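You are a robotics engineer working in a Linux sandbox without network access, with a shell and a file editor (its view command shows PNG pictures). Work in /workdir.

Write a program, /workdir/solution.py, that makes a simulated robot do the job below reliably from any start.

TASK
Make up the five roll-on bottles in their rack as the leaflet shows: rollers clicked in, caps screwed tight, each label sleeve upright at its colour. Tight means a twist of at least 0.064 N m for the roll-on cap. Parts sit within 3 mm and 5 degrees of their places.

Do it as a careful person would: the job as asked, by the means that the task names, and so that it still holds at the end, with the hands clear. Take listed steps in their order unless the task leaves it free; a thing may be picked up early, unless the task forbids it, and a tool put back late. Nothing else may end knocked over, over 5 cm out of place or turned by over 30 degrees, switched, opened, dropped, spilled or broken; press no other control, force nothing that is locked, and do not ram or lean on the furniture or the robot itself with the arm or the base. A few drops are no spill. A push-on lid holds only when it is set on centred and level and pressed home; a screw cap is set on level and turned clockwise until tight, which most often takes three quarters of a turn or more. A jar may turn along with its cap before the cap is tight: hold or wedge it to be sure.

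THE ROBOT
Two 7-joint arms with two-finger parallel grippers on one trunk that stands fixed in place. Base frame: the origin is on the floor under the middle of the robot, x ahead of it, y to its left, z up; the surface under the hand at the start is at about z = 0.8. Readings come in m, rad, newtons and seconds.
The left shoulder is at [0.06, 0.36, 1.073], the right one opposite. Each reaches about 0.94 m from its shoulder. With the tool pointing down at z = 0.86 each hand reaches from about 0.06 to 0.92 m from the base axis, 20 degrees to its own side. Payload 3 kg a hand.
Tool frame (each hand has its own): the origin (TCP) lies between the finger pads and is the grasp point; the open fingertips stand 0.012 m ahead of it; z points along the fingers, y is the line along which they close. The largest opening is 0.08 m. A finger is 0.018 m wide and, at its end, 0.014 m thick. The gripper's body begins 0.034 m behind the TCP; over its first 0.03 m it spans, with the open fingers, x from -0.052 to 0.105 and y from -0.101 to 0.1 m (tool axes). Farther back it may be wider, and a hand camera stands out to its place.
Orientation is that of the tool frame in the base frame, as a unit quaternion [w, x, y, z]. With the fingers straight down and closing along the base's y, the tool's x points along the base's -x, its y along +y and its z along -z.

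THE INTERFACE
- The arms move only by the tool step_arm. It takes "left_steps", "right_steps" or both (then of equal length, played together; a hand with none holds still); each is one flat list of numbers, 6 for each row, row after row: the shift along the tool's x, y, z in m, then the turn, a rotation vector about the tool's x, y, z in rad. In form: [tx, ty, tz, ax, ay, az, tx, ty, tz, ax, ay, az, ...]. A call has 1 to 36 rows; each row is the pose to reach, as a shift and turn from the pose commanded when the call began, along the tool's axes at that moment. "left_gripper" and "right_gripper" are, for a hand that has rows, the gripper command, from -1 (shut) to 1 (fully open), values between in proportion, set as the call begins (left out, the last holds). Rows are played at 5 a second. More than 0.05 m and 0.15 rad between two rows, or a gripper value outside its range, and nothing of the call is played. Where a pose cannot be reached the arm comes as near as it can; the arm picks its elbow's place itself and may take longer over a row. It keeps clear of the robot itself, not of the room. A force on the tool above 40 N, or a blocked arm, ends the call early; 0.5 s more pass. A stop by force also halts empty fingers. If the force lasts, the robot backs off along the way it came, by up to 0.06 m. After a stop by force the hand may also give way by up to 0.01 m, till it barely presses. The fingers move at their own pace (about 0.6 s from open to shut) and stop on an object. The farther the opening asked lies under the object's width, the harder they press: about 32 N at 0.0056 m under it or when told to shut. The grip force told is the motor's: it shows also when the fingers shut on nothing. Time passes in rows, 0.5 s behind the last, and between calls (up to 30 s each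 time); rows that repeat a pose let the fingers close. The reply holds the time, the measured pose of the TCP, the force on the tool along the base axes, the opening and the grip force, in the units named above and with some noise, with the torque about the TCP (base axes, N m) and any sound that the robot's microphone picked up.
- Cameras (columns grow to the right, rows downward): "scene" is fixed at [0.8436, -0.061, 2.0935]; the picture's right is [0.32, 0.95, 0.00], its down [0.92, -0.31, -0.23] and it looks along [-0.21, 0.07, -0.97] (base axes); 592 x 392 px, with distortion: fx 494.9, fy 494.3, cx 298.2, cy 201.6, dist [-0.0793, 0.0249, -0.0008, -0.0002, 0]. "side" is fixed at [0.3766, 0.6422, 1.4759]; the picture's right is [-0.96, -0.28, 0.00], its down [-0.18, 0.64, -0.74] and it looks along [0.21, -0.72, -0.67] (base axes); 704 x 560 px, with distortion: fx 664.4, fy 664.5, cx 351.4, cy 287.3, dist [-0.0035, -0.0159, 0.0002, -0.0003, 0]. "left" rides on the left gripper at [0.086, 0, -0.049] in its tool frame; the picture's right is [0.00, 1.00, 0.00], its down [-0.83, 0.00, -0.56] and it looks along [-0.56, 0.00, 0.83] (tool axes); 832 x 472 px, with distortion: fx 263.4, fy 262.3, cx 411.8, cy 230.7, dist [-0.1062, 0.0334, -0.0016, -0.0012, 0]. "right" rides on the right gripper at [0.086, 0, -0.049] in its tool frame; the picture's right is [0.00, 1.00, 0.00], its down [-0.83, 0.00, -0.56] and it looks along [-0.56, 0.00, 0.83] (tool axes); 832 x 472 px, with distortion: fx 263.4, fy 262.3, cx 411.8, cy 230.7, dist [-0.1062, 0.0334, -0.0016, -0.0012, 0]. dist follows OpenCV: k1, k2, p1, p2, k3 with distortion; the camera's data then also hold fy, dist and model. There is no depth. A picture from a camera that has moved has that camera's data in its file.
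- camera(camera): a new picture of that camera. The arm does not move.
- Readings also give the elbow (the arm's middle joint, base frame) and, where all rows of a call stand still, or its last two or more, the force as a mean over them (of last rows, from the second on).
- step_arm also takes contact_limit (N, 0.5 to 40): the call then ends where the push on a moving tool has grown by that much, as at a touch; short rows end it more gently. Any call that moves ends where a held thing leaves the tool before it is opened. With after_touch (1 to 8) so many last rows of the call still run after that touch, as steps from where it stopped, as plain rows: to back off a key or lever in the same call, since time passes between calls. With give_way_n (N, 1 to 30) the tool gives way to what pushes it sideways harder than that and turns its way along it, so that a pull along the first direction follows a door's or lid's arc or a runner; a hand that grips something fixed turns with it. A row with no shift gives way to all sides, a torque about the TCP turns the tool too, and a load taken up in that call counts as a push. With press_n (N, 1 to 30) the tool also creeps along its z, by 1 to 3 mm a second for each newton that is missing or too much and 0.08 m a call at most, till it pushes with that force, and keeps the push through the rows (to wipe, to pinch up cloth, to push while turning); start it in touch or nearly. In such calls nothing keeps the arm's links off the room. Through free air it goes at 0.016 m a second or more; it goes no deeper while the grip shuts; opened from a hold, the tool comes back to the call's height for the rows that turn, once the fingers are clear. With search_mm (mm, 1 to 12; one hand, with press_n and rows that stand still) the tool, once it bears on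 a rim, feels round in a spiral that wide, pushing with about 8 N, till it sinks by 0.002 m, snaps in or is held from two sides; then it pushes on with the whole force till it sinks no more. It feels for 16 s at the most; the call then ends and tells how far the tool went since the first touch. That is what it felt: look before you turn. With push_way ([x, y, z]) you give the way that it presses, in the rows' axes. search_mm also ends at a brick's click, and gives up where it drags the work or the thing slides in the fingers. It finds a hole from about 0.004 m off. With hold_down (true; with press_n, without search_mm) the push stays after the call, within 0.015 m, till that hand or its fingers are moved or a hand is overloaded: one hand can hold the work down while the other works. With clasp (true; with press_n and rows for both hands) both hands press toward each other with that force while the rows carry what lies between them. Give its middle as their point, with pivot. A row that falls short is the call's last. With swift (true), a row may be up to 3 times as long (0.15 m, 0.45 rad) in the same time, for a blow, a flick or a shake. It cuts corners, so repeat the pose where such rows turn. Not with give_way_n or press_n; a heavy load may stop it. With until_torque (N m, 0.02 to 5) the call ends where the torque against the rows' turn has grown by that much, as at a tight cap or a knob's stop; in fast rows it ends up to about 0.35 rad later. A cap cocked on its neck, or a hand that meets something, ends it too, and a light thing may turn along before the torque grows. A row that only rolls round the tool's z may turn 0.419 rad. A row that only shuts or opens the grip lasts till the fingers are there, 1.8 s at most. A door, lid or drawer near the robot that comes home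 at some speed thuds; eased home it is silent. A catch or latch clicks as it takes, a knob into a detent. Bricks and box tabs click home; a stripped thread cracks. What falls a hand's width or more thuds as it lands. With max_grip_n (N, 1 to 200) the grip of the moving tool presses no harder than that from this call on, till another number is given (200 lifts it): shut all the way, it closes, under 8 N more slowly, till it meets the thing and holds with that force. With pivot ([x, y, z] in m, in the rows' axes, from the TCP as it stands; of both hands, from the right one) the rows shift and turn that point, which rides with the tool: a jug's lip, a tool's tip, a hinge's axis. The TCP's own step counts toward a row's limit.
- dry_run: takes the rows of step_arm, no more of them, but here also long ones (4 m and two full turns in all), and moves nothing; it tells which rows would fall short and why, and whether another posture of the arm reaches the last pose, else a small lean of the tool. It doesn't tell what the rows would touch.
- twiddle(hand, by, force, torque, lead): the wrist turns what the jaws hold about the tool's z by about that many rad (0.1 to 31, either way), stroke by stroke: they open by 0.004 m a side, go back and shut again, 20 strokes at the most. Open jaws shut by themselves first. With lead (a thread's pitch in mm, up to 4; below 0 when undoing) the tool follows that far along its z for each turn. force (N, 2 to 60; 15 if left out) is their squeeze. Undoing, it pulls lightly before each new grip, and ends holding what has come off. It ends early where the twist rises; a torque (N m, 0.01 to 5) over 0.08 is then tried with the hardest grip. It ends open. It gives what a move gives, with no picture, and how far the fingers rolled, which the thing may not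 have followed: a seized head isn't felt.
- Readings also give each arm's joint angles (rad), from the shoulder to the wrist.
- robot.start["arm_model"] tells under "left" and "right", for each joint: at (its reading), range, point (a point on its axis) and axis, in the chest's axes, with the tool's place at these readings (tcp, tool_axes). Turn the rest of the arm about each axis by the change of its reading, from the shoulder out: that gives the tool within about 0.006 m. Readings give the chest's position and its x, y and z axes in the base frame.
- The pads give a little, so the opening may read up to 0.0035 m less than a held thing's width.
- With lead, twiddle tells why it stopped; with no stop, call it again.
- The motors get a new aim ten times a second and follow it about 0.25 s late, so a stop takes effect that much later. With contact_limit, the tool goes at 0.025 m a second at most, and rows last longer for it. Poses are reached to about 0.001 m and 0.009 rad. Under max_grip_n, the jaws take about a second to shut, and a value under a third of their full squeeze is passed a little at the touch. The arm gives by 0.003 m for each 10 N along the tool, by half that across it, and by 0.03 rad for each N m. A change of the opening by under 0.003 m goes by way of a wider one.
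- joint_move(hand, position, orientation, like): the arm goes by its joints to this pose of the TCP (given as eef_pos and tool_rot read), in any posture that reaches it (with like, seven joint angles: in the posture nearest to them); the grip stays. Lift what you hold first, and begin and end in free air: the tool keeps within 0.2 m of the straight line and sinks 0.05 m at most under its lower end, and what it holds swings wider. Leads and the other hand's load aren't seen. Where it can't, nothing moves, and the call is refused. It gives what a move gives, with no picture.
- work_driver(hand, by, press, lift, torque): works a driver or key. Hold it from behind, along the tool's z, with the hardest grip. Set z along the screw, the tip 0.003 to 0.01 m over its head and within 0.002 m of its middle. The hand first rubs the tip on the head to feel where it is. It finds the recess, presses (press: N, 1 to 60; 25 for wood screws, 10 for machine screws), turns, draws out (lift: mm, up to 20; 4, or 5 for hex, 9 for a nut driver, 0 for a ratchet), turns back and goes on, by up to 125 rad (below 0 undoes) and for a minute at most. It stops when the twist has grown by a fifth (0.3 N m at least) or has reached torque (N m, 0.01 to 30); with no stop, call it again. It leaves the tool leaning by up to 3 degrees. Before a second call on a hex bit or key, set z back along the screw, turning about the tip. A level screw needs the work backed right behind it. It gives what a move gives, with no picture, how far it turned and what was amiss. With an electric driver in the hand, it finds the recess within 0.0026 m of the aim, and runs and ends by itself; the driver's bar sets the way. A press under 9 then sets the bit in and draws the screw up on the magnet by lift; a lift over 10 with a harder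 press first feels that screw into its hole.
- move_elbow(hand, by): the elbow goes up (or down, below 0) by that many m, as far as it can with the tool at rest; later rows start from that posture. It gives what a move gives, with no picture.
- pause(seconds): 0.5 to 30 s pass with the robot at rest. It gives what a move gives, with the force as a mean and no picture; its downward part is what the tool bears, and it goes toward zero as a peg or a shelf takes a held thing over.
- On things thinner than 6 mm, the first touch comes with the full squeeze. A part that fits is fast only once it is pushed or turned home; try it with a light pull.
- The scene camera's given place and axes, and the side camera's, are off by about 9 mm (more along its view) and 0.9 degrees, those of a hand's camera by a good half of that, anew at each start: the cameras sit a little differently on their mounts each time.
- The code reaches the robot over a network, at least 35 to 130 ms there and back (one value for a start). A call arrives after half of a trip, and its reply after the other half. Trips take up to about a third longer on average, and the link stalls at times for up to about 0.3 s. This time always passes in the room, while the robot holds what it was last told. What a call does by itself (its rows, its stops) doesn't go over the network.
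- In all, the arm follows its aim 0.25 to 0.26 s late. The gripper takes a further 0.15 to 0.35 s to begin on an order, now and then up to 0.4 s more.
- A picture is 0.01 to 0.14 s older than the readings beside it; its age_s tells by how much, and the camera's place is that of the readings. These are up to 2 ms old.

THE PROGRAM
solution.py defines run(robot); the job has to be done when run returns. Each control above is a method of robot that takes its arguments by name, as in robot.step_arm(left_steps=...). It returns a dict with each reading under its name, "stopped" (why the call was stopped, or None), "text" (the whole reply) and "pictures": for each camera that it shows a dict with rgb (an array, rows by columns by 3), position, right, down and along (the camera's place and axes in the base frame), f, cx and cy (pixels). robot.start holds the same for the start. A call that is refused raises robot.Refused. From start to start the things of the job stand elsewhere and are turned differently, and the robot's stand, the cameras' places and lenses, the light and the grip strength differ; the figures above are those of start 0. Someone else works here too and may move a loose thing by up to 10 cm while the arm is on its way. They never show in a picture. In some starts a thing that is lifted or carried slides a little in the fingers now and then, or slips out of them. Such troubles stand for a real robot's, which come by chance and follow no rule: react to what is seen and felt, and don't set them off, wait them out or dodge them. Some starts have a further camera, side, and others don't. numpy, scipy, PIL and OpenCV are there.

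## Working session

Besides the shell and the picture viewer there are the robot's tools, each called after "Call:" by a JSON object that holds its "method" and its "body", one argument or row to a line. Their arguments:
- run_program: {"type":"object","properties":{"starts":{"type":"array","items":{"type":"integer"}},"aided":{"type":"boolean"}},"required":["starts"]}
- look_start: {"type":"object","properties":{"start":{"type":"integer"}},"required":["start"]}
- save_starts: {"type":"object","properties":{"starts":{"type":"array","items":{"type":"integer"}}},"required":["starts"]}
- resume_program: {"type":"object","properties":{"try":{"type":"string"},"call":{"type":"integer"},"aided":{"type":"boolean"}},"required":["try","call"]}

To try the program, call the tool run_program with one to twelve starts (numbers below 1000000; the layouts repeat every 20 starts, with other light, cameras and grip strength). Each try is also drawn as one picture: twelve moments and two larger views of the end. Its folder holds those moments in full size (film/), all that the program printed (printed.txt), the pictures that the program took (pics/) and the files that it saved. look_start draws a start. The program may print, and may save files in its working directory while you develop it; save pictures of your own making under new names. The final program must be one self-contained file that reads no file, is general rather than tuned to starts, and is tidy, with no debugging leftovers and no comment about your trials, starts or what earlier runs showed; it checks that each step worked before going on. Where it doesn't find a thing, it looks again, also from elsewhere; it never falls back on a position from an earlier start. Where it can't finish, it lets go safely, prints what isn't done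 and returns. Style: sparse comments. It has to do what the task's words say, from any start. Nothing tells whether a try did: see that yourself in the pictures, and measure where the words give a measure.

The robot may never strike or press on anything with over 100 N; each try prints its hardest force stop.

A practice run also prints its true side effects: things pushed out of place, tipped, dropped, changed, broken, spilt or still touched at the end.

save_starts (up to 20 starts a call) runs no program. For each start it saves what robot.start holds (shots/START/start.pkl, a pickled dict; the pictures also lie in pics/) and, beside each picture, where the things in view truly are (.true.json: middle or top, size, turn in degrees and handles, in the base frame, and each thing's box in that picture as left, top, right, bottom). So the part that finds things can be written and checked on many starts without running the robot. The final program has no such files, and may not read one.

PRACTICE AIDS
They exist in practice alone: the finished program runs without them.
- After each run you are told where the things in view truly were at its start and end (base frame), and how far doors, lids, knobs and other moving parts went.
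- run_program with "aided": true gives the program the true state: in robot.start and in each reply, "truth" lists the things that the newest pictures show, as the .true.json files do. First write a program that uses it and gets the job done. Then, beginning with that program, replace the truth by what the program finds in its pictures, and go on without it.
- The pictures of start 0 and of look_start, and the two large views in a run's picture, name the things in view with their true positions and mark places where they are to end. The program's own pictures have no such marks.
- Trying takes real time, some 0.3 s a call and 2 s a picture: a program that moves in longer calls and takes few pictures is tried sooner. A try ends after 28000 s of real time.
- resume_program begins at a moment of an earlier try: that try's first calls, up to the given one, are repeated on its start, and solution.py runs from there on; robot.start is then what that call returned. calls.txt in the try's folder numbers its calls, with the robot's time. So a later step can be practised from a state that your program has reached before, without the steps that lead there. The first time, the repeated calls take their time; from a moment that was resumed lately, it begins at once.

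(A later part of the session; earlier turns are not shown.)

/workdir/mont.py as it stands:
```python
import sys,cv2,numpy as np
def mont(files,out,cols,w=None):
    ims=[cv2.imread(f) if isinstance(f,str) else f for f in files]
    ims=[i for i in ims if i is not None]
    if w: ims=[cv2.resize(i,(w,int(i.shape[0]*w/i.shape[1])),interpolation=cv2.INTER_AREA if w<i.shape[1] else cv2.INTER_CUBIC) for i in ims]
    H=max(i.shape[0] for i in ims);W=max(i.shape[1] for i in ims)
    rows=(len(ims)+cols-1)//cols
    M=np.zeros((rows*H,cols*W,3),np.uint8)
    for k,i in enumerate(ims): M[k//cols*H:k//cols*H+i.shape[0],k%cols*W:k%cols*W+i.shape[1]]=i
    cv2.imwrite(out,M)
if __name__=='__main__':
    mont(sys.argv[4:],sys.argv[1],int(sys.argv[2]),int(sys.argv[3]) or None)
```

```bash
cd /workdir && sed -n 291,520p src/g_job.py; cat dev.py; cat show.sh; cat tmp/e3.py
```

```text
                       for side in (way, -way))
        required(abs(first - last) > 0.3, "there is no room to turn the cap")
        turns = np.r_[np.zeros(4), np.linspace(0, first - last, int(abs(first - last) / 0.2) + 2)]
        while abs(total) < abs(angle) and not stopped:
            start = Pose(seat.along(CAP_GRIP + np.clip(proud - MM - CAP_LEAD * total, 0, CAP_TRAVEL)), first)
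            if abs(hand.gap - opening(seat)) > 2 * MM:
                hand.grip(opening(seat))
            if hand.place[2] > start.place[2] + 8 * MM:
                required(not hand.lower(Pose(start.place, hand.pose.yaw)), "the fingers miss the cap")
            hand.go(start)
            hand.settle(start, 0.45 * MM)
            hand.grip(0)
            required(hand.gap > seat.shape.radius * 1.7, "the cap is not on its bottle")
            press = 18 if way < 0 or proud - CAP_LEAD * (total + first - last) < 1.3 * MM else 7
            stopped = hand.play(np.outer(turns, np.eye(6)[5]), press_n=press, until_torque=CAP_TORQUE * (2 - way))
            if not stopped:
                hand.play(np.zeros((5, 6)), press_n=1)
            total += first - hand.pose.yaw
            DEV.log('stroke', total, hand.place * 1e3, stopped)  #DEV
        # A pad can catch on the cap, so open as wide as there is room for and give it time to come free.
        gaps = [gap for gap in (0.048, 0.043, 0.039) if self.has_room(hand, hand.pose, gap, seat)]
        hand.play(np.zeros((10, 6)), max(gaps, default=0.037))
        return "torque" in (stopped or "")

    def tighten_cap(self, hand, hole, just_placed):
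        seat = self.bench.seated("cap", hole)
        proud = CAP_TRAVEL if just_placed else self.press_top(hand, seat, 3)
        if not just_placed:
            self.look_at_hole(hand, hole)
            if proud > 1.4 * MM:
                self.turn_cap(hand, seat, proud, min(proud - CAP_TRAVEL, 0) / CAP_LEAD - 2)
                self.look_at_hole(hand, hole)
                seat, proud = self.bench.seated("cap", hole), CAP_TRAVEL
        required(self.turn_cap(hand, seat, proud, proud / CAP_LEAD + 2 * np.pi), "the cap does not come tight")
        required(self.press_top(hand, seat, 3) < 1.4 * MM, "the cap has seized before it is down")

    def look_at_hole(self, hand, hole):
        self.travel(hand, Pose(at(self.bench.rack.hole(hole), self.safe_height(hand))), 0.05)
        view = hand.look()
        required(self.bench.find_rack([view]), "the rack is not in sight")
        return view

    def finish(self, hand, step, hole, just_placed=False):
        """Make a placed part fast and see that it sits right."""
        if not just_placed:
            self.look_at_hole(hand, hole)
        seat = self.bench.seated(step, hole)
        if step == "roller":
            self.click_roller(hand, seat)
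        elif step == "cap":
            self.tighten_cap(hand, hole, just_placed)
        elif step == "bottle" and not just_placed:
            required(self.press_top(hand, seat, 4) < 2.5 * MM, "the bottle does not go down")
        elif step == "sleeve" and not just_placed:
            rim = Pose(seat.along(seat.shape.height + TIP), required(self.plan_insertion(
                hand, grasp_of(seat.kind), step, hole), "there is no room to push the sleeve down").yaw)
            self.travel(hand, rim.shifted(UP * 0.05), 2 * SHAPES["cap"].radius + 2 * MM)
            hand.settle(rim.shifted(UP * 0.047))
            hand.lower(rim, 6)
        match = self.bench.seat_match([self.look_at_hole(hand, hole)], step, hole)
        DEV.log('seated', step, hole, match)  #DEV
        felt = step in ("roller", "cap") or (step == "bottle" and not just_placed)
        required(match > (0.17 if felt else 0.4), f"the {seat.name} does not look right")
        self.bench.finished.add((step, hole))

    def install(self, hand, part, load, step, hole):
        DEV.log('INSTALL', hand.name, step, hole, part.foot * 1e3, load.axis)  #DEV
        self.pick(hand, part, load)
        self.insert(hand, step, hole)
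        hand.release()
        self.bench.note_placed(step, hole)
        self.finish(hand, step, hole, just_placed=True)

    def serves(self, hand, rack, hole, spare=0.0):
        return hand.works_at(Pose(rack.hole(hole) + UP * 0.06), spare)

    def in_reach(self, rack, spare):
        return all(any(self.serves(hand, rack, hole, spare) for hand in self.hands)
                   and self.bench.leaflet.distance(rack.hole(hole)) > 0.036 + spare for hole in range(5))

    def pull_rack(self):
        """Slide the rack the least distance that brings every hole within reach and clear of the leaflet."""
        bench = self.bench
        shifts = sorted(grid((-0.04, -0.04), (0, 0.04), 2 * MM, 0).reshape(-1, 3), key=np.linalg.norm)
        goals = (Rack(bench.rack.top + shift, bench.rack.yaw) for shift in shifts if np.linalg.norm(shift) < 0.042)
        goal = required(next((goal for goal in goals if self.in_reach(goal, 8 * MM)), None), "the rack is out of reach")
        DEV.log('PULL', (goal.top - bench.rack.top) * 1e3)  #DEV
        if self.relay_any(self.shut_in_by(goal), goal):
            return

        def hold(hole):
            if hole % 1:
                return Pose(bench.rack.hole(hole) + UP * 3 * MM, wrap(2 * bench.rack.yaw + np.pi) / 2)
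            return Pose(bench.rack.hole(hole) + UP * (0.062 if "cap" in bench.placed[hole] else 0.04), 0.3)

        # Pinch the wood between two holes, or else take hold of a bottle that stands in one.
        holds = [hole for hole in (2, 1, 3, 0, 4) if bench.placed[hole]] or [1.5, 2.5, 0.5, 3.5]
        hole, hand = required(next(((hole, hand) for hole in holds for hand in self.hands
                                    if hand.reaches(hold(hole), -4 * MM)), None), "the rack is out of reach")
        gap, lift = (HOLE_PITCH - 14 * MM, UP * 0.013) if hole % 1 else (opening(grasp_of("bottle")), UP * 0.035)
        self.travel(hand, hold(hole).shifted(UP * 0.05), gap)
        bench.find_rack([hand.look()])
        if apart(hold(hole).place, hand.place) > 5 * MM:
            raise Setback("the rack has been moved")
        hand.go(hold(hole).shifted(lift))
        hand.settle(hold(hole).shifted(lift))
        if hand.lower(hold(hole)):
            raise Setback("the fingers miss their hold on the rack")
        hand.grip(0)
        hand.follow(hand.pose.way_to(hold(hole).shifted(goal.top - bench.rack.top), 4 * MM, 0.1), contact_limit=15)
        hand.grip(gap)
        self.rise(hand)
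        bench.rack = goal
        bench.find_rack([hand.look()])

    def relay_any(self, parts, rack=None):
        """Move the first of these parts that can be gripped to a free spot; tells whether there was one."""
        for least, part in product((3 * MM, 0.5 * MM), parts):
            for hand in sorted(self.hands, key=lambda hand: apart(hand.shoulder, part.foot)):
                if self.plan_grasp(hand, part, least):
                    self.relay(hand, part, hand, rack)
                    return True
        return False

    def shut_in_by(self, rack):
        """The loose parts that are in this rack's way, or could not be gripped once it is full."""
        def free(part):
            return part.kind == "bottle" or any(self.plan(hand, load, part, 3 * MM, rack)
                                                for load in grasps_for(part)[:3] for hand in self.hands)

        return [part for part in self.bench.loose if rack.distance(part.middle) < 0.09 and (
            not free(part) or (rack is not self.bench.rack and rack.distance(part.surface()).min() < 6 * MM))]

    def takers(self, hole):
        hands = [hand for hand in self.hands if self.serves(hand, self.bench.rack, hole)]
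        return sorted(hands, key=lambda hand: apart(hand.shoulder, self.bench.rack.hole(hole)))

    def advance(self, step):
        """Put one more part of this step in its place, or bring one to the hand that can."""
        bench, choices = self.bench, []
        wanted = {hole: bench.seated(step, hole).kind for hole in self.holes if step not in bench.placed[hole]}
        parts = required([part for part in bench.loose if part.kind in wanted.values()], f"a {step} is missing")
        for part in parts:
            grasps = {hand: load for hand in self.hands if (load := self.plan_grasp(hand, part))}
            for hole in [hole for hole, kind in wanted.items() if kind == part.kind]:
                takers = self.takers(hole)
                for (hand, load), taker in product(grasps.items(), takers):
                    cost = 8 * (taker is not hand) + 20 * apart(load.axis, UP) + len(grasps) + len(takers) \
                        + 0.5 * (hand is not self.active) + apart(taker.shoulder, bench.rack.hole(hole)) \
                        - apart(self.other(hand).shoulder, part.foot)
                    choices.append((cost, hand, part, load, taker, hole))
        if not choices:
            bench.bumps = []
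            crowd = [other for other in bench.loose if apart(other.middle, parts[0].middle) < 0.06]
            required(self.relay_any(crowd), f"a {step} is out of reach")
            return
        _, hand, part, load, taker, hole = min(choices, key=lambda choice: choice[0])
        if taker is hand and (load.axis[2] == -1 or self.plan_insertion(hand, load, step, hole, 3 * MM)):
            self.install(hand, part, load, step, hole)
        else:
            self.relay(hand, part, taker if part.standing else hand)

    def act(self, step):
        bench = self.bench
        DEV.checkpoint(self)  #DEV
        unfinished = [hole for hole in self.holes if step in bench.placed[hole] and not bench.is_done(step, hole)]
        if not self.in_reach(bench.rack, 0):
            self.pull_rack()
        elif unfinished:
            self.finish(self.takers(unfinished[0])[0], step, unfinished[0])
        elif step != "bottle" or not self.relay_any(self.shut_in_by(bench.rack)):
            self.advance(step)

    def recover(self):
        """Look at the table afresh and put down what is still in the hand."""
        hand = self.active
        if hand.load is None and hand.gap > 5 * MM:
            hand.grip(hand.gap + 4 * MM)
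        self.survey()
        if hand.load:
            self.set_down(hand, self.plan_spot(hand, hand.load, hand.place, hand))
            self.survey()

    def persist(self, action, remaining):
        """Repeat the action until nothing remains, recovering from setbacks for as long as there is progress."""
        least, failures, upset = remaining(), 0, False
        while remaining() and failures < PATIENCE:
            try:
                if upset and self.bench:
                    self.recover()
                upset = False
                action()
                failures += 0.25
            except Setback as setback:
                DEV.log('SETBACK', setback)  #DEV
                print(f"Setback: {setback}.")
                upset, failures = True, failures + 1
            if remaining() < least:
                least, failures = remaining(), 0

    def to_do(self):
        return [(step, hole) for step in SEATS for hole in self.holes if not self.bench.is_done(step, hole)]

    def withdraw(self):
        """Put down whatever is still held and take the hands clear."""
        for hand in (self.other(self.active), self.active):
            with suppress(Setback):
                if hand.load:
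                    hand.lower(hand.pose.at_height(self.table + TIP))
                    hand.release()
            with suppress(Setback):
                self.park(hand)

    def work(self):
        self.persist(self.get_bearings, lambda: self.bench is None)
        if self.bench:
            self.persist(lambda: self.act(self.to_do()[0][0]), lambda: len(self.to_do()))
        self.withdraw()
        if self.bench is None:
            print("Not done: the rack was not found, so no bottle is made up.")
        elif self.to_do():
            print("Not done: " + ", ".join(f"{step} at {self.bench.colours[hole]}" for step, hole in self.to_do()))
        else:
            print("All five bottles are made up.")


def run(robot):
    DEV.begin(robot)  #DEV
    Job(robot).work()


class Dev:
    def begin(s, robot):
        import time
        np.set_printoptions(suppress=True, precision=2, linewidth=200)
        s.f = open('out.txt', 'w'); s.n = 0; s.p = 0; s.g = open('log.pkl', 'wb'); s.truth = robot.start.get('truth') or []; s.cpu = time.process_time
    def log(s, *a):
        print(f'#{s.n} p{s.p-1}', *[round(float(x), 2) if isinstance(x, (float, np.floating)) else x for x in a], file=s.f, flush=True)
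    def dump(s, *a):
        import pickle
        pickle.dump(a, s.g); s.g.flush()
    def picture(s, hand, pic):
        s.n += 1; s.p += 1
        s.dump('pic', s.n, hand.name, {**pic, 'rgb': None}, np.mean(hand.offsets, 0), hand.mount.copy(), hand.gap, hand.place, hand.axes, hand.load and vars(hand.load))
    def checkpoint(s, job):
        b = job.bench
        s.dump('state', s.n, dict(rack=vars(b.rack), table=b.table, colours=b.colours, leaflet=vars(b.leaflet), placed=b.placed, finished=b.finished, loose=[vars(p) for p in b.loose], clutter=b.clutter, ground=b.ground, prints=b.prints,
               mounts=[h.mount for h in job.hands], offsets=[np.mean(h.offsets, 0) for h in job.hands], active=job.hands.index(job.active)))
    def call(s, hand, d, o):
        s.n += 1; P = hand.pose; T = d.get('truth') or []
        near = lambda t: np.hypot(*(np.array(t['centre']) - P.place)[:2]) < .02 and 'rack' not in t['name']
        tr = ['%s%s y%d t%d' % (t['name'][-4:], np.round((t['centre'] - P.place) * 1e3).astype(int), t['yaw'], t['tilt']) for t in T if near(t)]
        tr += ['MOVED %s%s y%d t%d' % (t['name'], t['centre'], t['yaw'], t['tilt']) for t in T if not near(t) and not any(u['name'] == t['name'] and np.linalg.norm(np.subtract(u['centre'], t['centre'])) < .0025 for u in s.truth)]
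        s.truth = s.truth + [t for t in T if t not in s.truth and not near(t)] + [t for t in T if near(t) and hand.load is None and t not in s.truth]
        ex = [l[:230].replace("the force on the tool changed by as much as was asked; the commanded pose now lies on the row's line, as far along as the tool got", 'CONTACT') for l in d['text'].split('\n') if not l.startswith(('time', 'left_', 'right_', 'chest', 'left joints', 'right joints'))]
        print(f'   {s.n} t{d["time"]:.0f}', hand.name[0], np.round(P.place * 1e3, 1), '%.2f %.2f' % (P.yaw, P.lean), 'F', hand.force, 'T', d[hand.name + '_torque'][2], 'g%.1f' % (hand.gap * 1e3),
              *[f'{k[:5]}={v}' for k, v in o.items() if not k.startswith(hand.name)], *ex, *tr, file=s.f, flush=True)


DEV = Dev()


def restore(robot, state):
    job = Job(robot); b = job.bench = Bench.__new__(Bench)
    b.rack = Rack(**state['rack']); b.leaflet = Leaflet(**state['leaflet']); b.loose = [Part(**p) for p in state['loose']]; b.bumps = []; b.prints = state.get('prints', {})
    for k in ('table', 'colours', 'clutter', 'ground'): setattr(b, k, state[k])
    b.placed = state.get('placed', state.get('done')); b.finished = state.get('finished', {(s, h) for h in range(5) for s in b.placed[h]})
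    for h, m, o in zip(job.hands, state['mounts'], state['offsets']): h.mount = m; h.offsets = [o] * 20
    job.active = job.hands[state['active']]
    return job
#!/bin/bash
# show.sh run from to [width]
awk -v a=$2 -v b=$3 '{n=$1; sub("#","",n); if (n+0>=a && n+0<=b) print}' runs/$1/out.txt | sed -E 's/ +/ /g; s/ T \S+//; s/\[ /[/g; s/conta=3.0/c/; s/stopped in row [0-9]+ \(\w+ hand\)://' | cut -c1-${4:-170}

def run(robot):
    DEV.begin(robot)
    rng = np.random.default_rng(int(abs(robot.start['left_eef_pos'][1]) * 1e6) + int(robot.start['pictures']['left']['f'] * 100))
    when = {s: int(rng.integers(0, 5)) for s in SEATS}; count = Counter(); pending = []
    insert, follow = Job.insert, Hand.follow
    def my_insert(self, hand, step, hole):
        if count[step] == when[step]: pending.append(1)
        count[step] += 1
        return insert(self, hand, step, hole)
    def my_follow(self, poses, gap=None, **o):
        if pending and self.load and len(poses) > 5:
            pending.clear(); k = int(rng.integers(1, len(poses) - 4))
            follow(self, poses[:k]); load = self.load
            DEV.log('DROP', load.kind, self.place * 1e3)
            follow(self, poses[k:], opening(load))
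            self.grip(0)
        return follow(self, poses, gap, **o)
    Job.insert, Hand.follow = my_insert, my_follow
    Job(robot).work()
```

```bash
cd /workdir && for s in 64 45 39 22 27 28 37 33; do echo "=== $s"; grep -E '^#' runs/023_start$s/out.txt | grep -E 'DROP|SETBACK|RELAY|LEFT RACK|FELL IN|PULL|GONE' | cut -c1-150; done
```

```text
=== 64
#37 p15 PULL [-14.  -6.   0.]
#37 p15 RELAY right roller [780.2  -78.55 800.3 ] [ 632.94 -141.22  800.3 ]
#48 p17 SETBACK the roller is not in the fingers
#65 p25 PULL [-14.  -8.   0.]
#65 p25 RELAY right yellow [709.32 -33.05 800.3 ] [ 782.92 -101.59  800.3 ]
#78 p28 PULL [-14.  -8.   0.]
#180 p47 RELAY left bottle [622.95 333.77 800.3 ] [682.92 -11.59 800.3 ]
#205 p52 DROP bottle [698.3 -11.9 958.5]
#207 p52 SETBACK the bottle is not in the fingers
#256 p66 DROP roller [783.5 264.5 931.9]
#258 p66 SETBACK the roller is not in the fingers
#405 p96 DROP cap [727.9  47.1 933.3]
#407 p96 SETBACK the cap is not in the fingers
#645 p120 SETBACK a cap is missing
#663 p128 SETBACK a cap is out of reach
#681 p136 SETBACK a cap is out of reach
#699 p144 SETBACK a cap is missing
#717 p152 SETBACK a cap is missing
#735 p160 SETBACK a cap is missing
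#753 p168 SETBACK a cap is missing
=== 45
#121 p34 DROP bottle [586.  283.  956.8]
#123 p34 SETBACK the bottle is not in the fingers
#231 p60 DROP roller [ 572.7 -256.   887. ]
#233 p60 SETBACK the roller is not in the fingers
#298 p76 RELAY right roller [ 559.13 -252.64  808.1 ] [ 555.08 -214.26  808.1 ]
#408 p89 DROP cap [ 668.1 -254.8  933.9]
#410 p89 SETBACK the cap is not in the fingers
#616 p111 SETBACK the cap is not in the fingers
#633 p119 RELAY right cap [ 689.92 -193.12  800.3 ] [ 625.08 -182.26  800.3 ]
#775 p144 DROP green [655.1 142.3 891.2]
#777 p144 SETBACK the green sleeve is not in the fingers
=== 39
#80 p25 DROP bottle [681.3 250.3 958.2]
#82 p25 SETBACK the bottle is not in the fingers
#140 p41 SETBACK a bottle is missing
#158 p49 SETBACK a bottle is missing
#176 p57 SETBACK a bottle is missing
#194 p65 SETBACK a bottle is missing
#212 p73 SETBACK a bottle is missing
#230 p81 SETBACK a bottle is missing
#248 p89 SETBACK a bottle is missing
=== 22
#62 p25 DROP bottle [681.7 213.4 910.7]
#64 p25 SETBACK the bottle is not in the fingers
#203 p55 SETBACK the roller is not between the fingers
#230 p65 DROP roller [ 669.5 -244.8  930.6]
#232 p65 SETBACK the roller is not in the fingers
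#347 p89 RELAY right roller [ 684.47 -227.77  808.1 ] [ 504.63 -198.97  808.1 ]
#363 p93 SETBACK the roller is not where it was seen
#382 p101 SETBACK a roller is missing
#400 p109 SETBACK a roller is missing
#418 p117 SETBACK a roller is missing
#436 p125 SETBACK a roller is missing
#454 p133 SETBACK a roller is missing
#472 p141 SETBACK a roller is missing
=== 27
#119 p33 DROP bottle [698.3  72.4 959. ]
#121 p33 SETBACK the bottle is not in the fingers
#239 p59 DROP roller [573.3 -63.1 886.6]
#241 p59 SETBACK the roller is not in the fingers
#281 p71 RELAY right roller [512.1  -48.29 808.1 ] [ 549.76 -108.29  808.1 ]
#549 p92 DROP cap [ 727.1 -167.2  934.6]
#551 p92 SETBACK the cap is not in the fingers
#645 p104 RELAY right cap [ 725.79 -151.82  812.3 ] [ 706.05 -195.93  812.3 ]
#660 p108 SETBACK the cap is not where it was seen
#757 p131 SETBACK the cap does not go in
#853 p159 SETBACK the cap does not go in
#958 p187 SETBACK the cap does not go in
#1067 p215 SETBACK the cap does not go in
#1175 p243 SETBACK the cap does not go in
#1282 p271 SETBACK the cap does not go in
=== 28
#37 p15 RELAY left roller [753.46 176.67 800.3 ] [705.63 173.86 800.3 ]
#58 p20 DROP bottle [763.6 227.1 929.8]
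#60 p20 SETBACK the bottle is not in the fingers
#155 p44 RELAY left roller [696.62 174.92 800.3 ] [675.25 223.86 800.3 ]
#166 p47 SETBACK a bottle is out of reach
#184 p55 SETBACK a bottle is out of reach
#202 p63 SETBACK a bottle is out of reach
#220 p71 SETBACK a bottle is out of reach
#238 p79 SETBACK a bottle is out of reach
#256 p87 SETBACK a bottle is out of reach
#274 p95 SETBACK a bottle is out of reach
=== 37
#37 p15 PULL [-22. -10.   0.]
#37 p15 RELAY right cap [ 781.59 -115.16  800.3 ] [ 735.28 -184.71  800.3 ]
#54 p18 PULL [-22. -10.   0.]
#54 p18 RELAY left blue [710.78 172.5  800.3 ] [725.28 225.29 800.3 ]
#71 p21 PULL [-22. -10.   0.]
#71 p21 RELAY right purple [715.37 -47.41 800.3 ] [665.28 -24.71 800.3 ]
#87 p24 PULL [-22. -10.   0.]
#186 p40 DROP bottle [589.9 239.2 943.3]
#188 p40 SETBACK the bottle is not in the fingers
#228 p52 RELAY left bottle [649.34 279.6  800.3 ] [615.08 195.29 800.3 ]
#285 p62 DROP roller [ 779.8 -186.7  843.4]
#287 p62 SETBACK the roller is not in the fingers
#418 p86 SETBACK a roller is missing
#436 p94 SETBACK a roller is missing
#483 p105 SETBACK the roller does not click in
#515 p114 SETBACK the roller does not click in
#544 p123 SETBACK the roller does not click in
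#573 p132 SETBACK the roller does not click in
#604 p141 SETBACK the roller does not click in
=== 33
#132 p33 DROP bottle [618.7 106.  959.3]
#134 p33 SETBACK the bottle is not in the fingers
#182 p47 DROP roller [ 756.2 -117.3  886.6]
#184 p47 SETBACK the roller is not in the fingers
#206 p57 SETBACK the roller is not between the fingers
#310 p81 RELAY right roller [ 700.38 -162.97  808.1 ] [ 696.15 -199.37  808.1 ]
#628 p106 DROP cap [ 741.2 -103.9  932.9]
#630 p106 SETBACK the cap is not in the fingers
#711 p120 DROP blue [634.5 118.6 890.8]
#713 p120 SETBACK the blue sleeve is not in the fingers
```

```bash
cd /workdir && ./show.sh 023_start64 37 66 220 | grep -v found; echo ======; ./show.sh 023_start45 600 640 220 | grep -v found
```

```text
#37 p15 calibrated right [3.81 2.08 3.33 3.01 9.92 -3.68] [777.28 86.41 828.3 ] 268.92
#37 p15 leaflet [54.5 0. -28. ] -0.03
#37 p15 PULL [-14. -6. 0.]
#37 p15 RELAY right roller [780.2 -78.55 800.3 ] [632.94 -141.22 800.3 ]
 38 t85 r [778.9 -78.6 901.6] 0.52 0.20 F [-0.5 0.8 -0.2] g23.1
#39 p16 sight roller [780.1 -78.68 800.3 ] [-0.1 -0.13 0. ] 1.07
 40 t87 r [780.2 -78.8 844.2] 0.53 0.20 F [0.1 -1. -0.6] g23.1
 41 t89 r [780.6 -79.1 820.4] 0.53 0.20 F [-0.6 0.5 -0.5] g23.1 c
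#42 p17 between roller 0.19
 43 t90 r [780.5 -77.9 820.7] 0.52 0.20 F [0.3 -0.5 0.1] g23.1
 44 t91 r [779.6 -79.1 820.4] 0.52 0.20 F [-0.1 -0.8 0.5] g23.1
 45 t92 r [780.9 -79. 821.7] 0.53 0.21 F [-0.2 0. 0.4] g23.1
 46 t93 r [779.9 -78.1 820.6] 0.52 0.20 F [-0.2 0.1 -0.1] g23.1
 47 t94 r [779.8 -79. 820.8] 0.52 0.20 F [0.3 0.6 -0.2] g23.1
 48 t96 r [779.7 -79.1 820.8] 0.53 0.21 F [0.2 0.2 -0.1] g0.0
#48 p17 load [3.57 0. 20.2 ] [-0.2 0. -0.98] 0.0
#48 p17 SETBACK the roller is not in the fingers
 49 t99 r [648.8 -348.4 971.5] -0.40 0.00 F [0.1 -0.1 -1.3] g79.5
 51 t101 r [650.3 -209. 969.5] -0.40 0.00 F [0.4 0.3 -0.3] g79.5
 53 t103 r [650.1 -71. 970.2] -0.40 -0.01 F [-0.4 0.1 -0.3] g79.5
 55 t105 r [703.9 20.8 969.5] -0.00 -0.15 F [0.1 -0.2 -0.3] g79.5
 57 t109 r [420. -420.6 1072. ] 0.00 -0.00 F [0.1 -1.1 -0.7] g79.5
 58 t112 l [650.3 347.7 968.7] 0.40 -0.00 F [-0.4 -0.3 1. ] g79.6
 60 t114 l [648.8 209.8 971.3] 0.40 -0.00 F [0.2 0.2 -0.4] g79.6 eeve[16 -7 -158] y-80 t0
 62 t116 l [650.2 69.6 971.1] 0.40 -0.00 F [-0.5 -0.5 -0.6] g79.6
 64 t118 l [747.9 126.4 967.1] -0.00 -0.14 F [-0.1 -0.7 0.8] g79.6
#65 p25 rack [0.11 0.06 0. ] 0.15
#65 p25 PULL [-14. -8. 0.]
#65 p25 RELAY right yellow [709.32 -33.05 800.3 ] [782.92 -101.59 800.3 ]
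 66 t132 l [419.6 420.5 1074.6] 0.00 0.00 F [0.1 -0.1 0.6] g79.6
======
 600 t1097 r [732.2 21. 891.1] 1.71 0.00 F [0.8 -0.8 0.5] g22.5 ttle[0 0 -49] y175 t0
 601 t1100 r [733.2 21.9 890.4] 0.53 0.01 F [-1. 0. 1.7] g22.5 press=18 until=0.11  the torque grew by the amount asked; the commanded pose is now the measured one ttle[0 0 -48] y168 t1
#601 p108 stroke 12.76 [733.2 21.9 890.4]  the torque grew by the amount asked; the commanded pose is now the measured one
 602 t1103 r [733.3 22. 889.5] 0.53 0.01 F [0.6 0.2 0.6] g47.9 ttle[0 0 -47] y168 t0
 603 t1104 r [731.6 21.8 922.9] 0.52 0.00 F [0. -0.1 0.1] g47.9 ttle[1 0 -81] y168 t0
 604 t1106 r [732.1 21.1 922.8] 0.53 0.00 F [-0.3 -0.9 0.1] g0.0 ttle[1 1 -81] y168 t0
 605 t1108 r [732.1 21.5 908.8] 0.53 0.00 F [-1.2 -0.4 0.2] g0.0 conta=3  CONTACT ttle[1 1 -67] y168 t0
#605 p108 proud cap 0.5
 606 t1111 r [732.4 20.7 923.3] 0.00 0.00 F [-0.8 -0.2 0.7] g50.0 ttle[1 1 -81] y168 t0
#607 p109 rack [0.57 -0.11 0. ] -0.06
#607 p109 seated cap 1 0.84
#607 p109 INSTALL left cap 0 [632.65 -203. 800.3 ] [-0.2 0. -0.98]
 608 t1115 r [417.8 -417.7 1075. ] -0.00 -0.00 F [-0.2 -0.2 1.1] g50.0
 609 t1120 l [630.9 -202.5 929.7] -0.00 0.20 F [0.3 0.5 0.3] g30.5
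#610 p110 sight cap [632.49 -202.86 800.3 ] [-0.17 0.14 0. ] 1.09
 611 t1122 l [633.4 -203.7 850.6] -0.00 0.20 F [-0.4 0.1 -0.7] g30.5
 612 t1123 l [632.8 -202.8 852.9] -0.00 0.20 F [0.1 -0.8 0.8] g30.5
 613 t1125 l [633.1 -202.6 825.1] 0.01 0.20 F [-1. 0.4 0.5] g30.5 c
#614 p111 between cap 0.19
 615 t1126 l [632.5 -202.9 824. ] -0.00 0.20 F [-0.2 0. -0.4] g30.5
 616 t1128 l [632.5 -202.9 824. ] -0.00 0.20 F [0. -0.5 -0.6] g0.0
#616 p111 load [4.75 0. 23.22] [-0.2 0. -0.98] 0.0
#616 p111 SETBACK the cap is not in the fingers
 617 t1132 l [649.5 351.2 968.7] 0.40 -0.00 F [0.2 -0.1 -0.1] g80.1
 619 t1135 l [651.2 210. 970.1] 0.40 -0.00 F [-0.7 -0.6 0.9] g80.1
 621 t1137 l [648.4 70.4 970.3] 0.40 0.00 F [0.7 0.7 0.8] g80.1
 623 t1139 l [693.8 11. 968.5] -0.00 -0.15 F [0.1 0.1 -0.5] g80.1
 625 t1143 l [419.4 419.8 1071.5] -0.00 0.00 F [0.7 -0.7 -0.6] g80.1
 626 t1146 r [650.3 -350. 968.9] -0.40 -0.00 F [-0.3 0.5 0.6] g80.0
 628 t1148 r [650.5 -210.8 971.4] -0.40 -0.00 F [-0.6 -0.5 0.5] g80.0
 630 t1150 r [649.6 -68.9 970.1] -0.40 0.00 F [-0.4 -0.9 0.2] g80.0
 632 t1152 r [693.7 -70.4 967.4] -0.00 -0.15 F [-0.1 0.3 -0.2] g80.0
#633 p119 rack [0.18 -0.11 0. ] 0.02
#633 p119 RELAY right cap [689.92 -193.12 800.3 ] [625.08 -182.26 800.3 ]
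 634 t1162 r [690.4 -192.9 928.7] 0.94 0.00 F [-0.5 -0.3 -0.3] g31.4
#635 p120 sight cap [689.95 -192.64 800.3 ] [0.03 0.48 0. ] 0.96
 636 t1167 r [690.7 -192.2 851.9] -1.26 0.01 F [-0.3 0.8 0.2] g31.4
 637 t1167 r [689.6 -192.7 852.5] -1.26 -0.00 F [0. 1. 0.7] g31.4
 638 t1170 r [689.6 -192.3 824.9] -1.26 -0.01 F [0.6 -0.2 0.9] g31.4 c
#639 p121 between cap 1.06
 640 t1172 r [689.6 -192.3 825.1] -1.26 0.00 F [0. -1. 0.5] g22.6
#640 p121 load [-0.4 0. 24.8] [-0. 0. -1.] 22.6
```

```bash
cd /workdir && ./show.sh 023_start22 195 222 220 | grep -v found; echo ======; ./show.sh 023_start22 346 366 220 | grep -v found
```

```text
 195 t345 r [741.6 -77.3 857.1] -0.62 0.20 F [0.4 -1. 0.4] g30.7 ttle[0 -1 -15] y19 t0
 196 t348 r [740.7 -77.4 929.5] -0.00 0.01 F [0.1 0.6 0.6] g50.0 ttle[1 -1 -88] y19 t0
#197 p53 rack [-0.07 -0. 0. ] 0.05
#197 p53 seated bottle 3 0.79
#197 p53 INSTALL left roller 0 [706.18 260.35 800.3 ] [-0. 0. -1.]
 198 t352 r [420.4 -419.8 1072.3] -0.00 -0.00 F [-0.1 0. 0.5] g50.0
 199 t355 l [706.6 261.3 922.5] -0.00 0.00 F [-0.3 0. -1. ] g22.9 sert[-1 -1 -110] y163 t0
#200 p54 sight roller [706.28 260.37 800.3 ] [0.09 0.01 0. ] 1.0
 201 t357 l [706.3 260.2 843.9] 0.00 0.00 F [0.3 0.7 -0.4] g22.9 MOVED roller insert[0.635, 0.286, 0.812] y165 t0
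 202 t359 l [706.5 260.3 821.1] 0.00 0.00 F [-0.8 0.7 -0.8] g22.9 c MOVED roller insert[0.613, 0.294, 0.812] y165 t0
#203 p55 between roller 0.0
#203 p55 SETBACK the roller is not between the fingers
 204 t360 l [706.6 260.4 821.5] -0.00 -0.01 F [-0.7 -0.3 0.3] g27.1
 205 t363 l [569.2 349.4 987.9] 0.00 0.01 F [0.1 -0.7 0.8] g79.3
 207 t365 l [569.2 208.9 990.4] 0.00 -0.00 F [-0.1 -0.1 0.1] g79.3
 209 t368 l [569.8 70.8 991.3] 0.00 -0.00 F [0.2 -0.1 0.3] g79.3
 211 t370 l [701.2 14.1 968.3] -0.00 -0.15 F [-1.3 0.4 0.2] g79.3
 213 t374 l [418.7 420.3 1071.8] -0.00 -0.00 F [1.3 -0.1 -0.4] g79.3
 214 t377 r [570.4 -349.2 993.6] 0.01 -0.00 F [0.2 -0.2 -0.5] g79.9
 216 t379 r [571.2 -209. 988.5] 0.00 0.00 F [0.7 0.6 -0.6] g79.9
 218 t381 r [569.7 -71.7 993.1] -0.00 -0.00 F [0.6 0.4 0. ] g79.9
 220 t383 r [702.9 -67.2 968.1] -0.00 -0.15 F [0. -0.3 -0.2] g79.9
#221 p63 rack [0.42 -0.01 0. ] -0.05
#221 p63 INSTALL right roller 4 [670.06 -244.07 800.3 ] [-0. 0. -1.]
 222 t393 r [670.3 -244.7 926.6] 0.53 0.01 F [0.1 0. -0.2] g22.5
======
 346 t580 r [739.7 -27.1 922.7] -0.00 -0.01 F [-0.3 0.1 -0.3] g50.6 ttle[0 0 -81] y2 t0 sert[0 0 -43] y-97 t0
#347 p89 rack [-0.04 0.03 0. ] 0.0
#347 p89 seated roller 2 0.8
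#347 p89 RELAY right roller [684.47 -227.77 808.1 ] [504.63 -198.97 808.1 ]
 348 t589 r [697.2 -221.7 922.6] 0.72 0.00 F [0. -0.9 1.2] g22.3
#349 p90 sight roller [684.46 -227.78 808.1 ] [-0.01 -0.01 0. ] 1.25
 350 t591 r [690.9 -217.9 836.3] 0.75 0.00 F [-0.3 0.1 -1. ] g22.3
 351 t592 r [694. -218.9 836.5] 0.75 0.00 F [0.8 0. 0.3] g22.3
 352 t594 r [693.2 -218.8 815.1] 0.75 0.00 F [-0.3 -0.5 -0.9] g22.3 c
#353 p91 between roller 1.02
 354 t595 r [694.3 -219.7 816.7] 0.75 -0.01 F [-0.3 0.2 -0.4] g22.3
 355 t596 r [693.5 -218.8 816.5] 0.75 0.00 F [0.6 0.5 -0.7] g22.3
 356 t598 r [693.6 -219. 815.6] 0.76 0.00 F [0.5 0.6 0.2] g14.4
#356 p91 load [12.68 0. 7.5 ] [-1. 0. -0.] 14.4
 357 t602 r [498.5 -187.4 925.8] 1.96 0.00 F [0.9 -0.4 -0.8] g14.4
 358 t607 r [501.8 -186.6 830.7] 1.97 -0.00 F [0.4 0.4 -0.1] g14.4 c
#359 p92 held roller 0.62 0.52 14.4
 360 t609 r [499.2 -186.2 815.3] 1.97 -0.00 F [-0.1 0.1 0.5] g14.4 conta=2  CONTACT
 361 t611 r [499.1 -187. 814.9] 1.97 -0.00 F [0.6 0. 0.1] g22.8
#361 p92 INSTALL right roller 1 [504.63 -198.97 808.1 ] [-0.59 0. -0.81]
 362 t615 r [497. -180.5 952.2] 1.97 -0.94 F [-0.5 -1.4 0.4] g22.8 heard: thud
#363 p93 sight roller [508.24 -189.33 808.1 ] [3.62 9.65 0. ] 0.55
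#363 p93 SETBACK the roller is not where it was seen
 364 t617 r [496.9 -180.6 952.1] 1.96 -0.94 F [0. -0.5 -0.7] g26.8
 365 t622 r [520. -298.8 957. ] 0.81 0.01 F [0.4 -0.1 0.2] g79.7
 366 t623 r [528.8 -350. 959.9] 0.30 -0.00 F [0.2 -0.3 0.3] g79.7
```

```bash
cd /workdir && cat ds.py | head -70; ls runs/023_start27 | head -20; ./show.sh 023_start27 645 700 200 | cut -c1-170
```

```text
import glob,pickle,time
exec(''.join(open(f).read() for f in sorted(glob.glob('src/[a-g]_*.py'))))
from mont import mont
np.set_printoptions(suppress=True,precision=2,linewidth=170)
cals=pickle.load(open('tmp/cals.pkl','rb'))
def kind_of(n): return 'bottle' if n.endswith('bottle') else 'roller' if 'insert' in n else 'cap' if 'cap' in n else n.split()[0] if 'sleeve' in n else None
def load(s):
    f=f'runs/013_start{s}/log.pkl';L=pickle.load(open(f,'rb'));V={}
    for h in ('left','right'):
        off,m,top,yaw=cals[f,h]; V[h]=[View(l[1],off,m,.08) for l in L if l[0]==h]
    T={tuple(t['centre']):kind_of(t['name']) for l in L for t in l[3] if kind_of(t['name'])}
    return V,Rack(top,yaw),[(k,at(c,.8)) for c,k in T.items()]
STARTS=(101,103,106,108,112,115,116,118)
def start0(run):
    L=pickle.load(open(glob.glob(f'runs/{run}*/log.pkl')[0],'rb'))
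    try: off,m=pickle.load(open('tmp/cal_s0.pkl','rb'))
    except FileNotFoundError:
        S=[l for l in pickle.load(open(glob.glob('runs/005*/log.pkl')[0],'rb')) if l[0]=='left'];m=np.zeros(6)
        off=np.mean([l[2][0]+l[2][1]@CAMERA_PLACE-l[1]['position'] for l in S],0)
        print(calibrate([View(l[1],off,m,.08) for l in S],Rack(np.array([.71,.001,.828]),np.radians(-95))));pickle.dump((off,m),open('tmp/cal_s0.pkl','wb'))
    return [(View(l[1],off,m,.08),l[2]) for l in L]
def overlay(v,p,size=360,text='',half=None):
    pts=v.project(p.contour(v.eye)[0]);c=v.project(p.middle);h=half or max(abs(pts-c).max()*1.2,10);z=size/2/h
    A=np.array([[-z,0,size/2+c[0]*z],[0,-z,size/2+c[1]*z]])
    im=cv2.warpAffine(v.rgb[...,::-1],A,(size,size),flags=cv2.INTER_CUBIC);im=(255*(im/255)**.7).astype(np.uint8)
    for q in pts@A[:,:2].T+A[:,2]: cv2.circle(im,tuple((q*16).astype(int)),22,(0,255,0),-1,cv2.LINE_AA,4)
    cv2.putText(im,text,(3,15),0,.5,(255,255,0),1);return im
class _D:
    quiet=False
    def log(s,*a):
        if not s.quiet: print(*[round(float(x), 2) if isinstance(x, (float, np.floating)) else x for x in a])
DEV=_D()
def runlog(run):
    d=glob.glob(f'runs/{run}')[0];f=open(d+'/log.pkl','rb');P=[];S=[]
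    files=[x for x in sorted(glob.glob(d+'/pics/*.png'),key=lambda x:int(x.split('/')[-1].split('_')[0])) if '/000_' not in x]
    while True:
        try: r=pickle.load(f)
        except EOFError: break
        if r[0]=='pic':
            _,n,h,pic,off,m,gap,pl,ax,load=r
            if len(P)>=len(files): continue
            v=View({**pic,'rgb':cv2.imread(files[len(P)])[...,::-1]},off,m,gap);v.n=n;v.hand=h;v.place=pl;v.axes=ax;v.load=load and Part(**load)
            v.held=load and Part(v.load.kind,pl+ax@v.load.foot,ax@v.load.axis);P.append(v)
        else: S.append(r[1:])
    for v in P: v.mount=[u for u in P if u.hand==v.hand][-1].mount
    return P,S
def bench_of(s):
    b=Bench.__new__(Bench);b.rack=Rack(**s['rack']);b.leaflet=Leaflet(**s['leaflet']);b.loose=[Part(**p) for p in s['loose']]
    for k in('table','colours','placed','finished','clutter','ground'): setattr(b,k,s.get(k,s.get('done')))
    b.bumps=[];b.prints=s.get('prints',{});return b
def up(v): return cv2.rotate(v.rgb[...,::-1].copy(),cv2.ROTATE_180)

def events(run,word):
    import re
    for l in open(glob.glob(f'runs/{run}')[0]+'/out.txt'):
        w=l.split()
        if l[0]=='#' and w[2]==word: yield int(w[0][1:]),int(w[1][1:]),w[3:],[np.array(a.split(),float) for a in re.findall(r'\[([-\d. e]+)\]',l)]
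def state_at(S,n): return bench_of([s for k,s in S if k<n][-1])
class FakeRobot:
    start=pickle.load(open(glob.glob('shots/*/start.pkl')[0],'rb'))
def job_of(b):
    j=Job(FakeRobot());j.bench=b;return j
calls.txt
film
film.png
log.pkl
out.txt
pics
printed.txt
solution.py
#645 p104 rack [0.48 0.68 0. ] 0.01
#645 p104 seated cap 3 0.7
#645 p104 RELAY right cap [725.79 -151.82 812.3 ] [706.05 -195.93 812.3 ]
 646 t1164 r [717.1 -137.9 923.3] 0.57 -0.00 F [-0.1 -0.5 -0.5] g39.2
#647 p105 sight cap [724.66 -150.86 812.3 ] [-1.13 0.96 0. ] 1.0
 648 t1166 r [715.9 -138.1 844.6] 0.56 -0.00 F [0.6 0.5 0.1] g39.2
 649 t1168 r [716.3 -136.3 820.5] 0.56 -0.00 F [0.3 -0.5 0.5] g39.2 c
#650 p106 between cap 1.04
 651 t1169 r [716.6 -137.4 819.3] 0.56 -0.00 F [0.9 0.2 0.9] g39.2
 652 t1170 r [716.6 -137.4 819.3] 0.56 -0.00 F [-0.5 -0.8 0.1] g31.5
#652 p106 load [0.28 -16. 7. ] [0. 1. 0.] 31.5
 653 t1174 r [690.1 -189.3 929.9] 1.17 -0.01 F [0.6 -0.6 -0.2] g31.5
 654 t1178 r [692.1 -189.1 834.4] 1.18 0.01 F [0.6 0.9 0.1] g31.5 c
#655 p107 held cap -0.12 0.88 31.5
 656 t1180 r [691.3 -189.6 819.3] 1.18 0.01 F [-0.4 -0.4 -1.1] g31.5 conta=2  CONTACT
 657 t1182 r [691.3 -189.4 819.3] 1.18 0.01 F [-0.2 0. 0.1] g39.4
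#657 p107 INSTALL right cap 2 [706.05 -195.93 812.3 ] [-0.59 0. -0.81]
 658 t1187 r [682.2 -185.9 951.6] 2.74 -0.12 F [0.3 0.2 -0.1] g32.0
 659 t1190 r [680.9 -185.7 951.6] 2.75 -0.94 F [-0.8 -0.3 -0.3] g32.0
#660 p108 sight cap [707.76 -189.58 812.3 ] [1.7 6.35 0. ] 0.35
#660 p108 SETBACK the cap is not where it was seen
 661 t1192 r [680.9 -185.8 951.7] 2.75 -0.94 F [-0.4 -0.2 0.2] g35.9 heard: thud
 662 t1196 r [670.4 -245.2 958.1] 1.61 -0.00 F [1. -0.1 0.4] g79.6
 663 t1200 r [649.5 -349.5 970.1] -0.40 0.00 F [-0.4 0.2 0. ] g79.6
 665 t1202 r [649.8 -210.2 969.4] -0.40 -0.00 F [-0.2 -0.4 0.3] g79.6
 667 t1204 r [650.6 -69.5 970. ] -0.40 0.00 F [0.4 0.4 -0.6] g79.6
 669 t1206 r [707.4 -0.4 969.1] -0.01 -0.15 F [-0.6 0. 0.4] g79.6
 671 t1210 r [421.5 -421.9 1071.3] 0.00 0.00 F [0.8 -0.3 0.5] g79.6
 672 t1213 l [650.6 349.4 968.6] 0.40 -0.00 F [0.1 -0.5 0.5] g79.7
 674 t1215 l [649.1 210.8 972.4] 0.40 -0.00 F [0. -0.6 1.1] g79.7
 676 t1217 l [650.9 69.2 969.8] 0.40 0.00 F [-1.2 -0.3 -0.1] g79.7
 678 t1219 l [707. 81.7 968.4] -0.00 -0.15 F [-0.7 -0.3 0.4] g79.7
#679 p116 rack [0.11 -0.47 0. ] 0.01
#679 p116 found blue [656.54 160.18 800.3 ] [0. 0. 1.] 0.7 1.19
#679 p116 found pink [614.94 49.49 800.3 ] [0. 0. 1.] 0.7 1.09
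#679 p116 found green [609.43 195.82 800.3 ] [0. 0. 1.] 0.7 1.09
#679 p116 found purple [628.58 -18.34 800.3 ] [0. 0. 1.] 0.7 1.03
#679 p116 found yellow [624.23 -74.72 800.3 ] [0. 0. 1.] 0.7 0.97
#679 p116 found cap [709.45 -143.81 800.3 ] [0. 0. 1.] 0.85 0.92
#679 p116 INSTALL right cap 2 [709.45 -143.81 800.3 ] [-0. 0. -1.]
 680 t1229 l [420.3 420. 1073.9] -0.00 -0.00 F [-0.7 0. 0.1] g79.7
 681 t1232 r [708.3 -143.2 920.4] 0.10 -0.01 F [0.2 1.1 -0.7] g31.1
#682 p117 sight cap [710. -143.75 800.3 ] [0.55 0.06 0. ] 1.07
 683 t1234 r [710.4 -143.9 853.4] 0.11 0.00 F [0.1 0.2 -0.5] g31.1
 684 t1236 r [711.4 -143.6 824.2] 0.10 0.00 F [0.6 -0.3 -0.2] g31.1 c
#685 p118 between cap 0.83
 686 t1237 r [709.5 -144.2 824.5] 0.10 0.00 F [0.2 0. 0.1] g31.1
 687 t1238 r [709.2 -143.2 824.5] 0.10 0.00 F [0. -1.2 0.2] g31.1
 688 t1239 r [710.7 -143.9 824.3] 0.10 0.00 F [0.5 -0.1 0.4] g31.1
 689 t1240 r [710.6 -143.6 824.6] 0.11 -0.00 F [-0.3 -0.6 -0.3] g31.1
 690 t1241 r [709.2 -143.7 823.8] 0.11 -0.00 F [0.2 -0.3 0.4] g31.1
 691 t1243 r [709.2 -143.5 823.8] 0.11 -0.00 F [0.8 0.1 -0.4] g22.9
#691 p118 load [-0.8 0. 23.5] [-0. 0. -1.] 22.9
 692 t1247 r [745.6 40.3 934.6] -0.73 -0.00 F [0.1 0.3 -0.3] g22.9 ttle[0 0 -93] y-111 t0 sert[0 0 -55] y117 t0
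 693 t1247 r [745.5 40.7 933.8] -0.74 -0.00 F [-0.2 -0.7 -0.6] g22.9 c ttle[0 -1 -92] y-111 t0 sert[0 -1 -54] y117 t0
#694 p119 rack [0.27 0.18 0. ] -0.07
#694 p119 held cap 1.0 0.5 22.9
 695 t1250 r [745.5 40.5 919. ] -0.73 0.00 F [0. 0.2 0.8] g22.9 c ttle[0 -1 -77] y-111 t0 sert[0 -1 -39] y117 t0
 696 t1250 r [745.6 40.4 917.8] -0.73 -0.00 F [1. 0. 0.3] g22.9 ttle[0 0 -76] y-111 t0 sert[0 0 -38] y117 t0
 697 t1252 r [745.2 41.6 918.9] -0.73 0.00 F [-0.3 -0.1 0. ] g22.9 ttle[1 -2 -77] y-111 t0 sert[1 -2 -39] y117 t0
 698 t1252 r [745.4 40.6 917.9] -0.73 -0.00 F [0.8 0.2 -0.3] g22.9 ttle[1 -1 -76] y-111 t0 sert[1 -1 -38] y117 t0
 699 t1254 r [745.7 40.4 915.7] -0.73 -0.00 F [-0.1 1. 0.5] g22.9 c  CONTACT ttle[0 0 -74] y-111 t0 sert[0 0 -36] y117 t0
#700 p120 held cap 0.89 0.63 22.9
#700 p120 short 20.9
```

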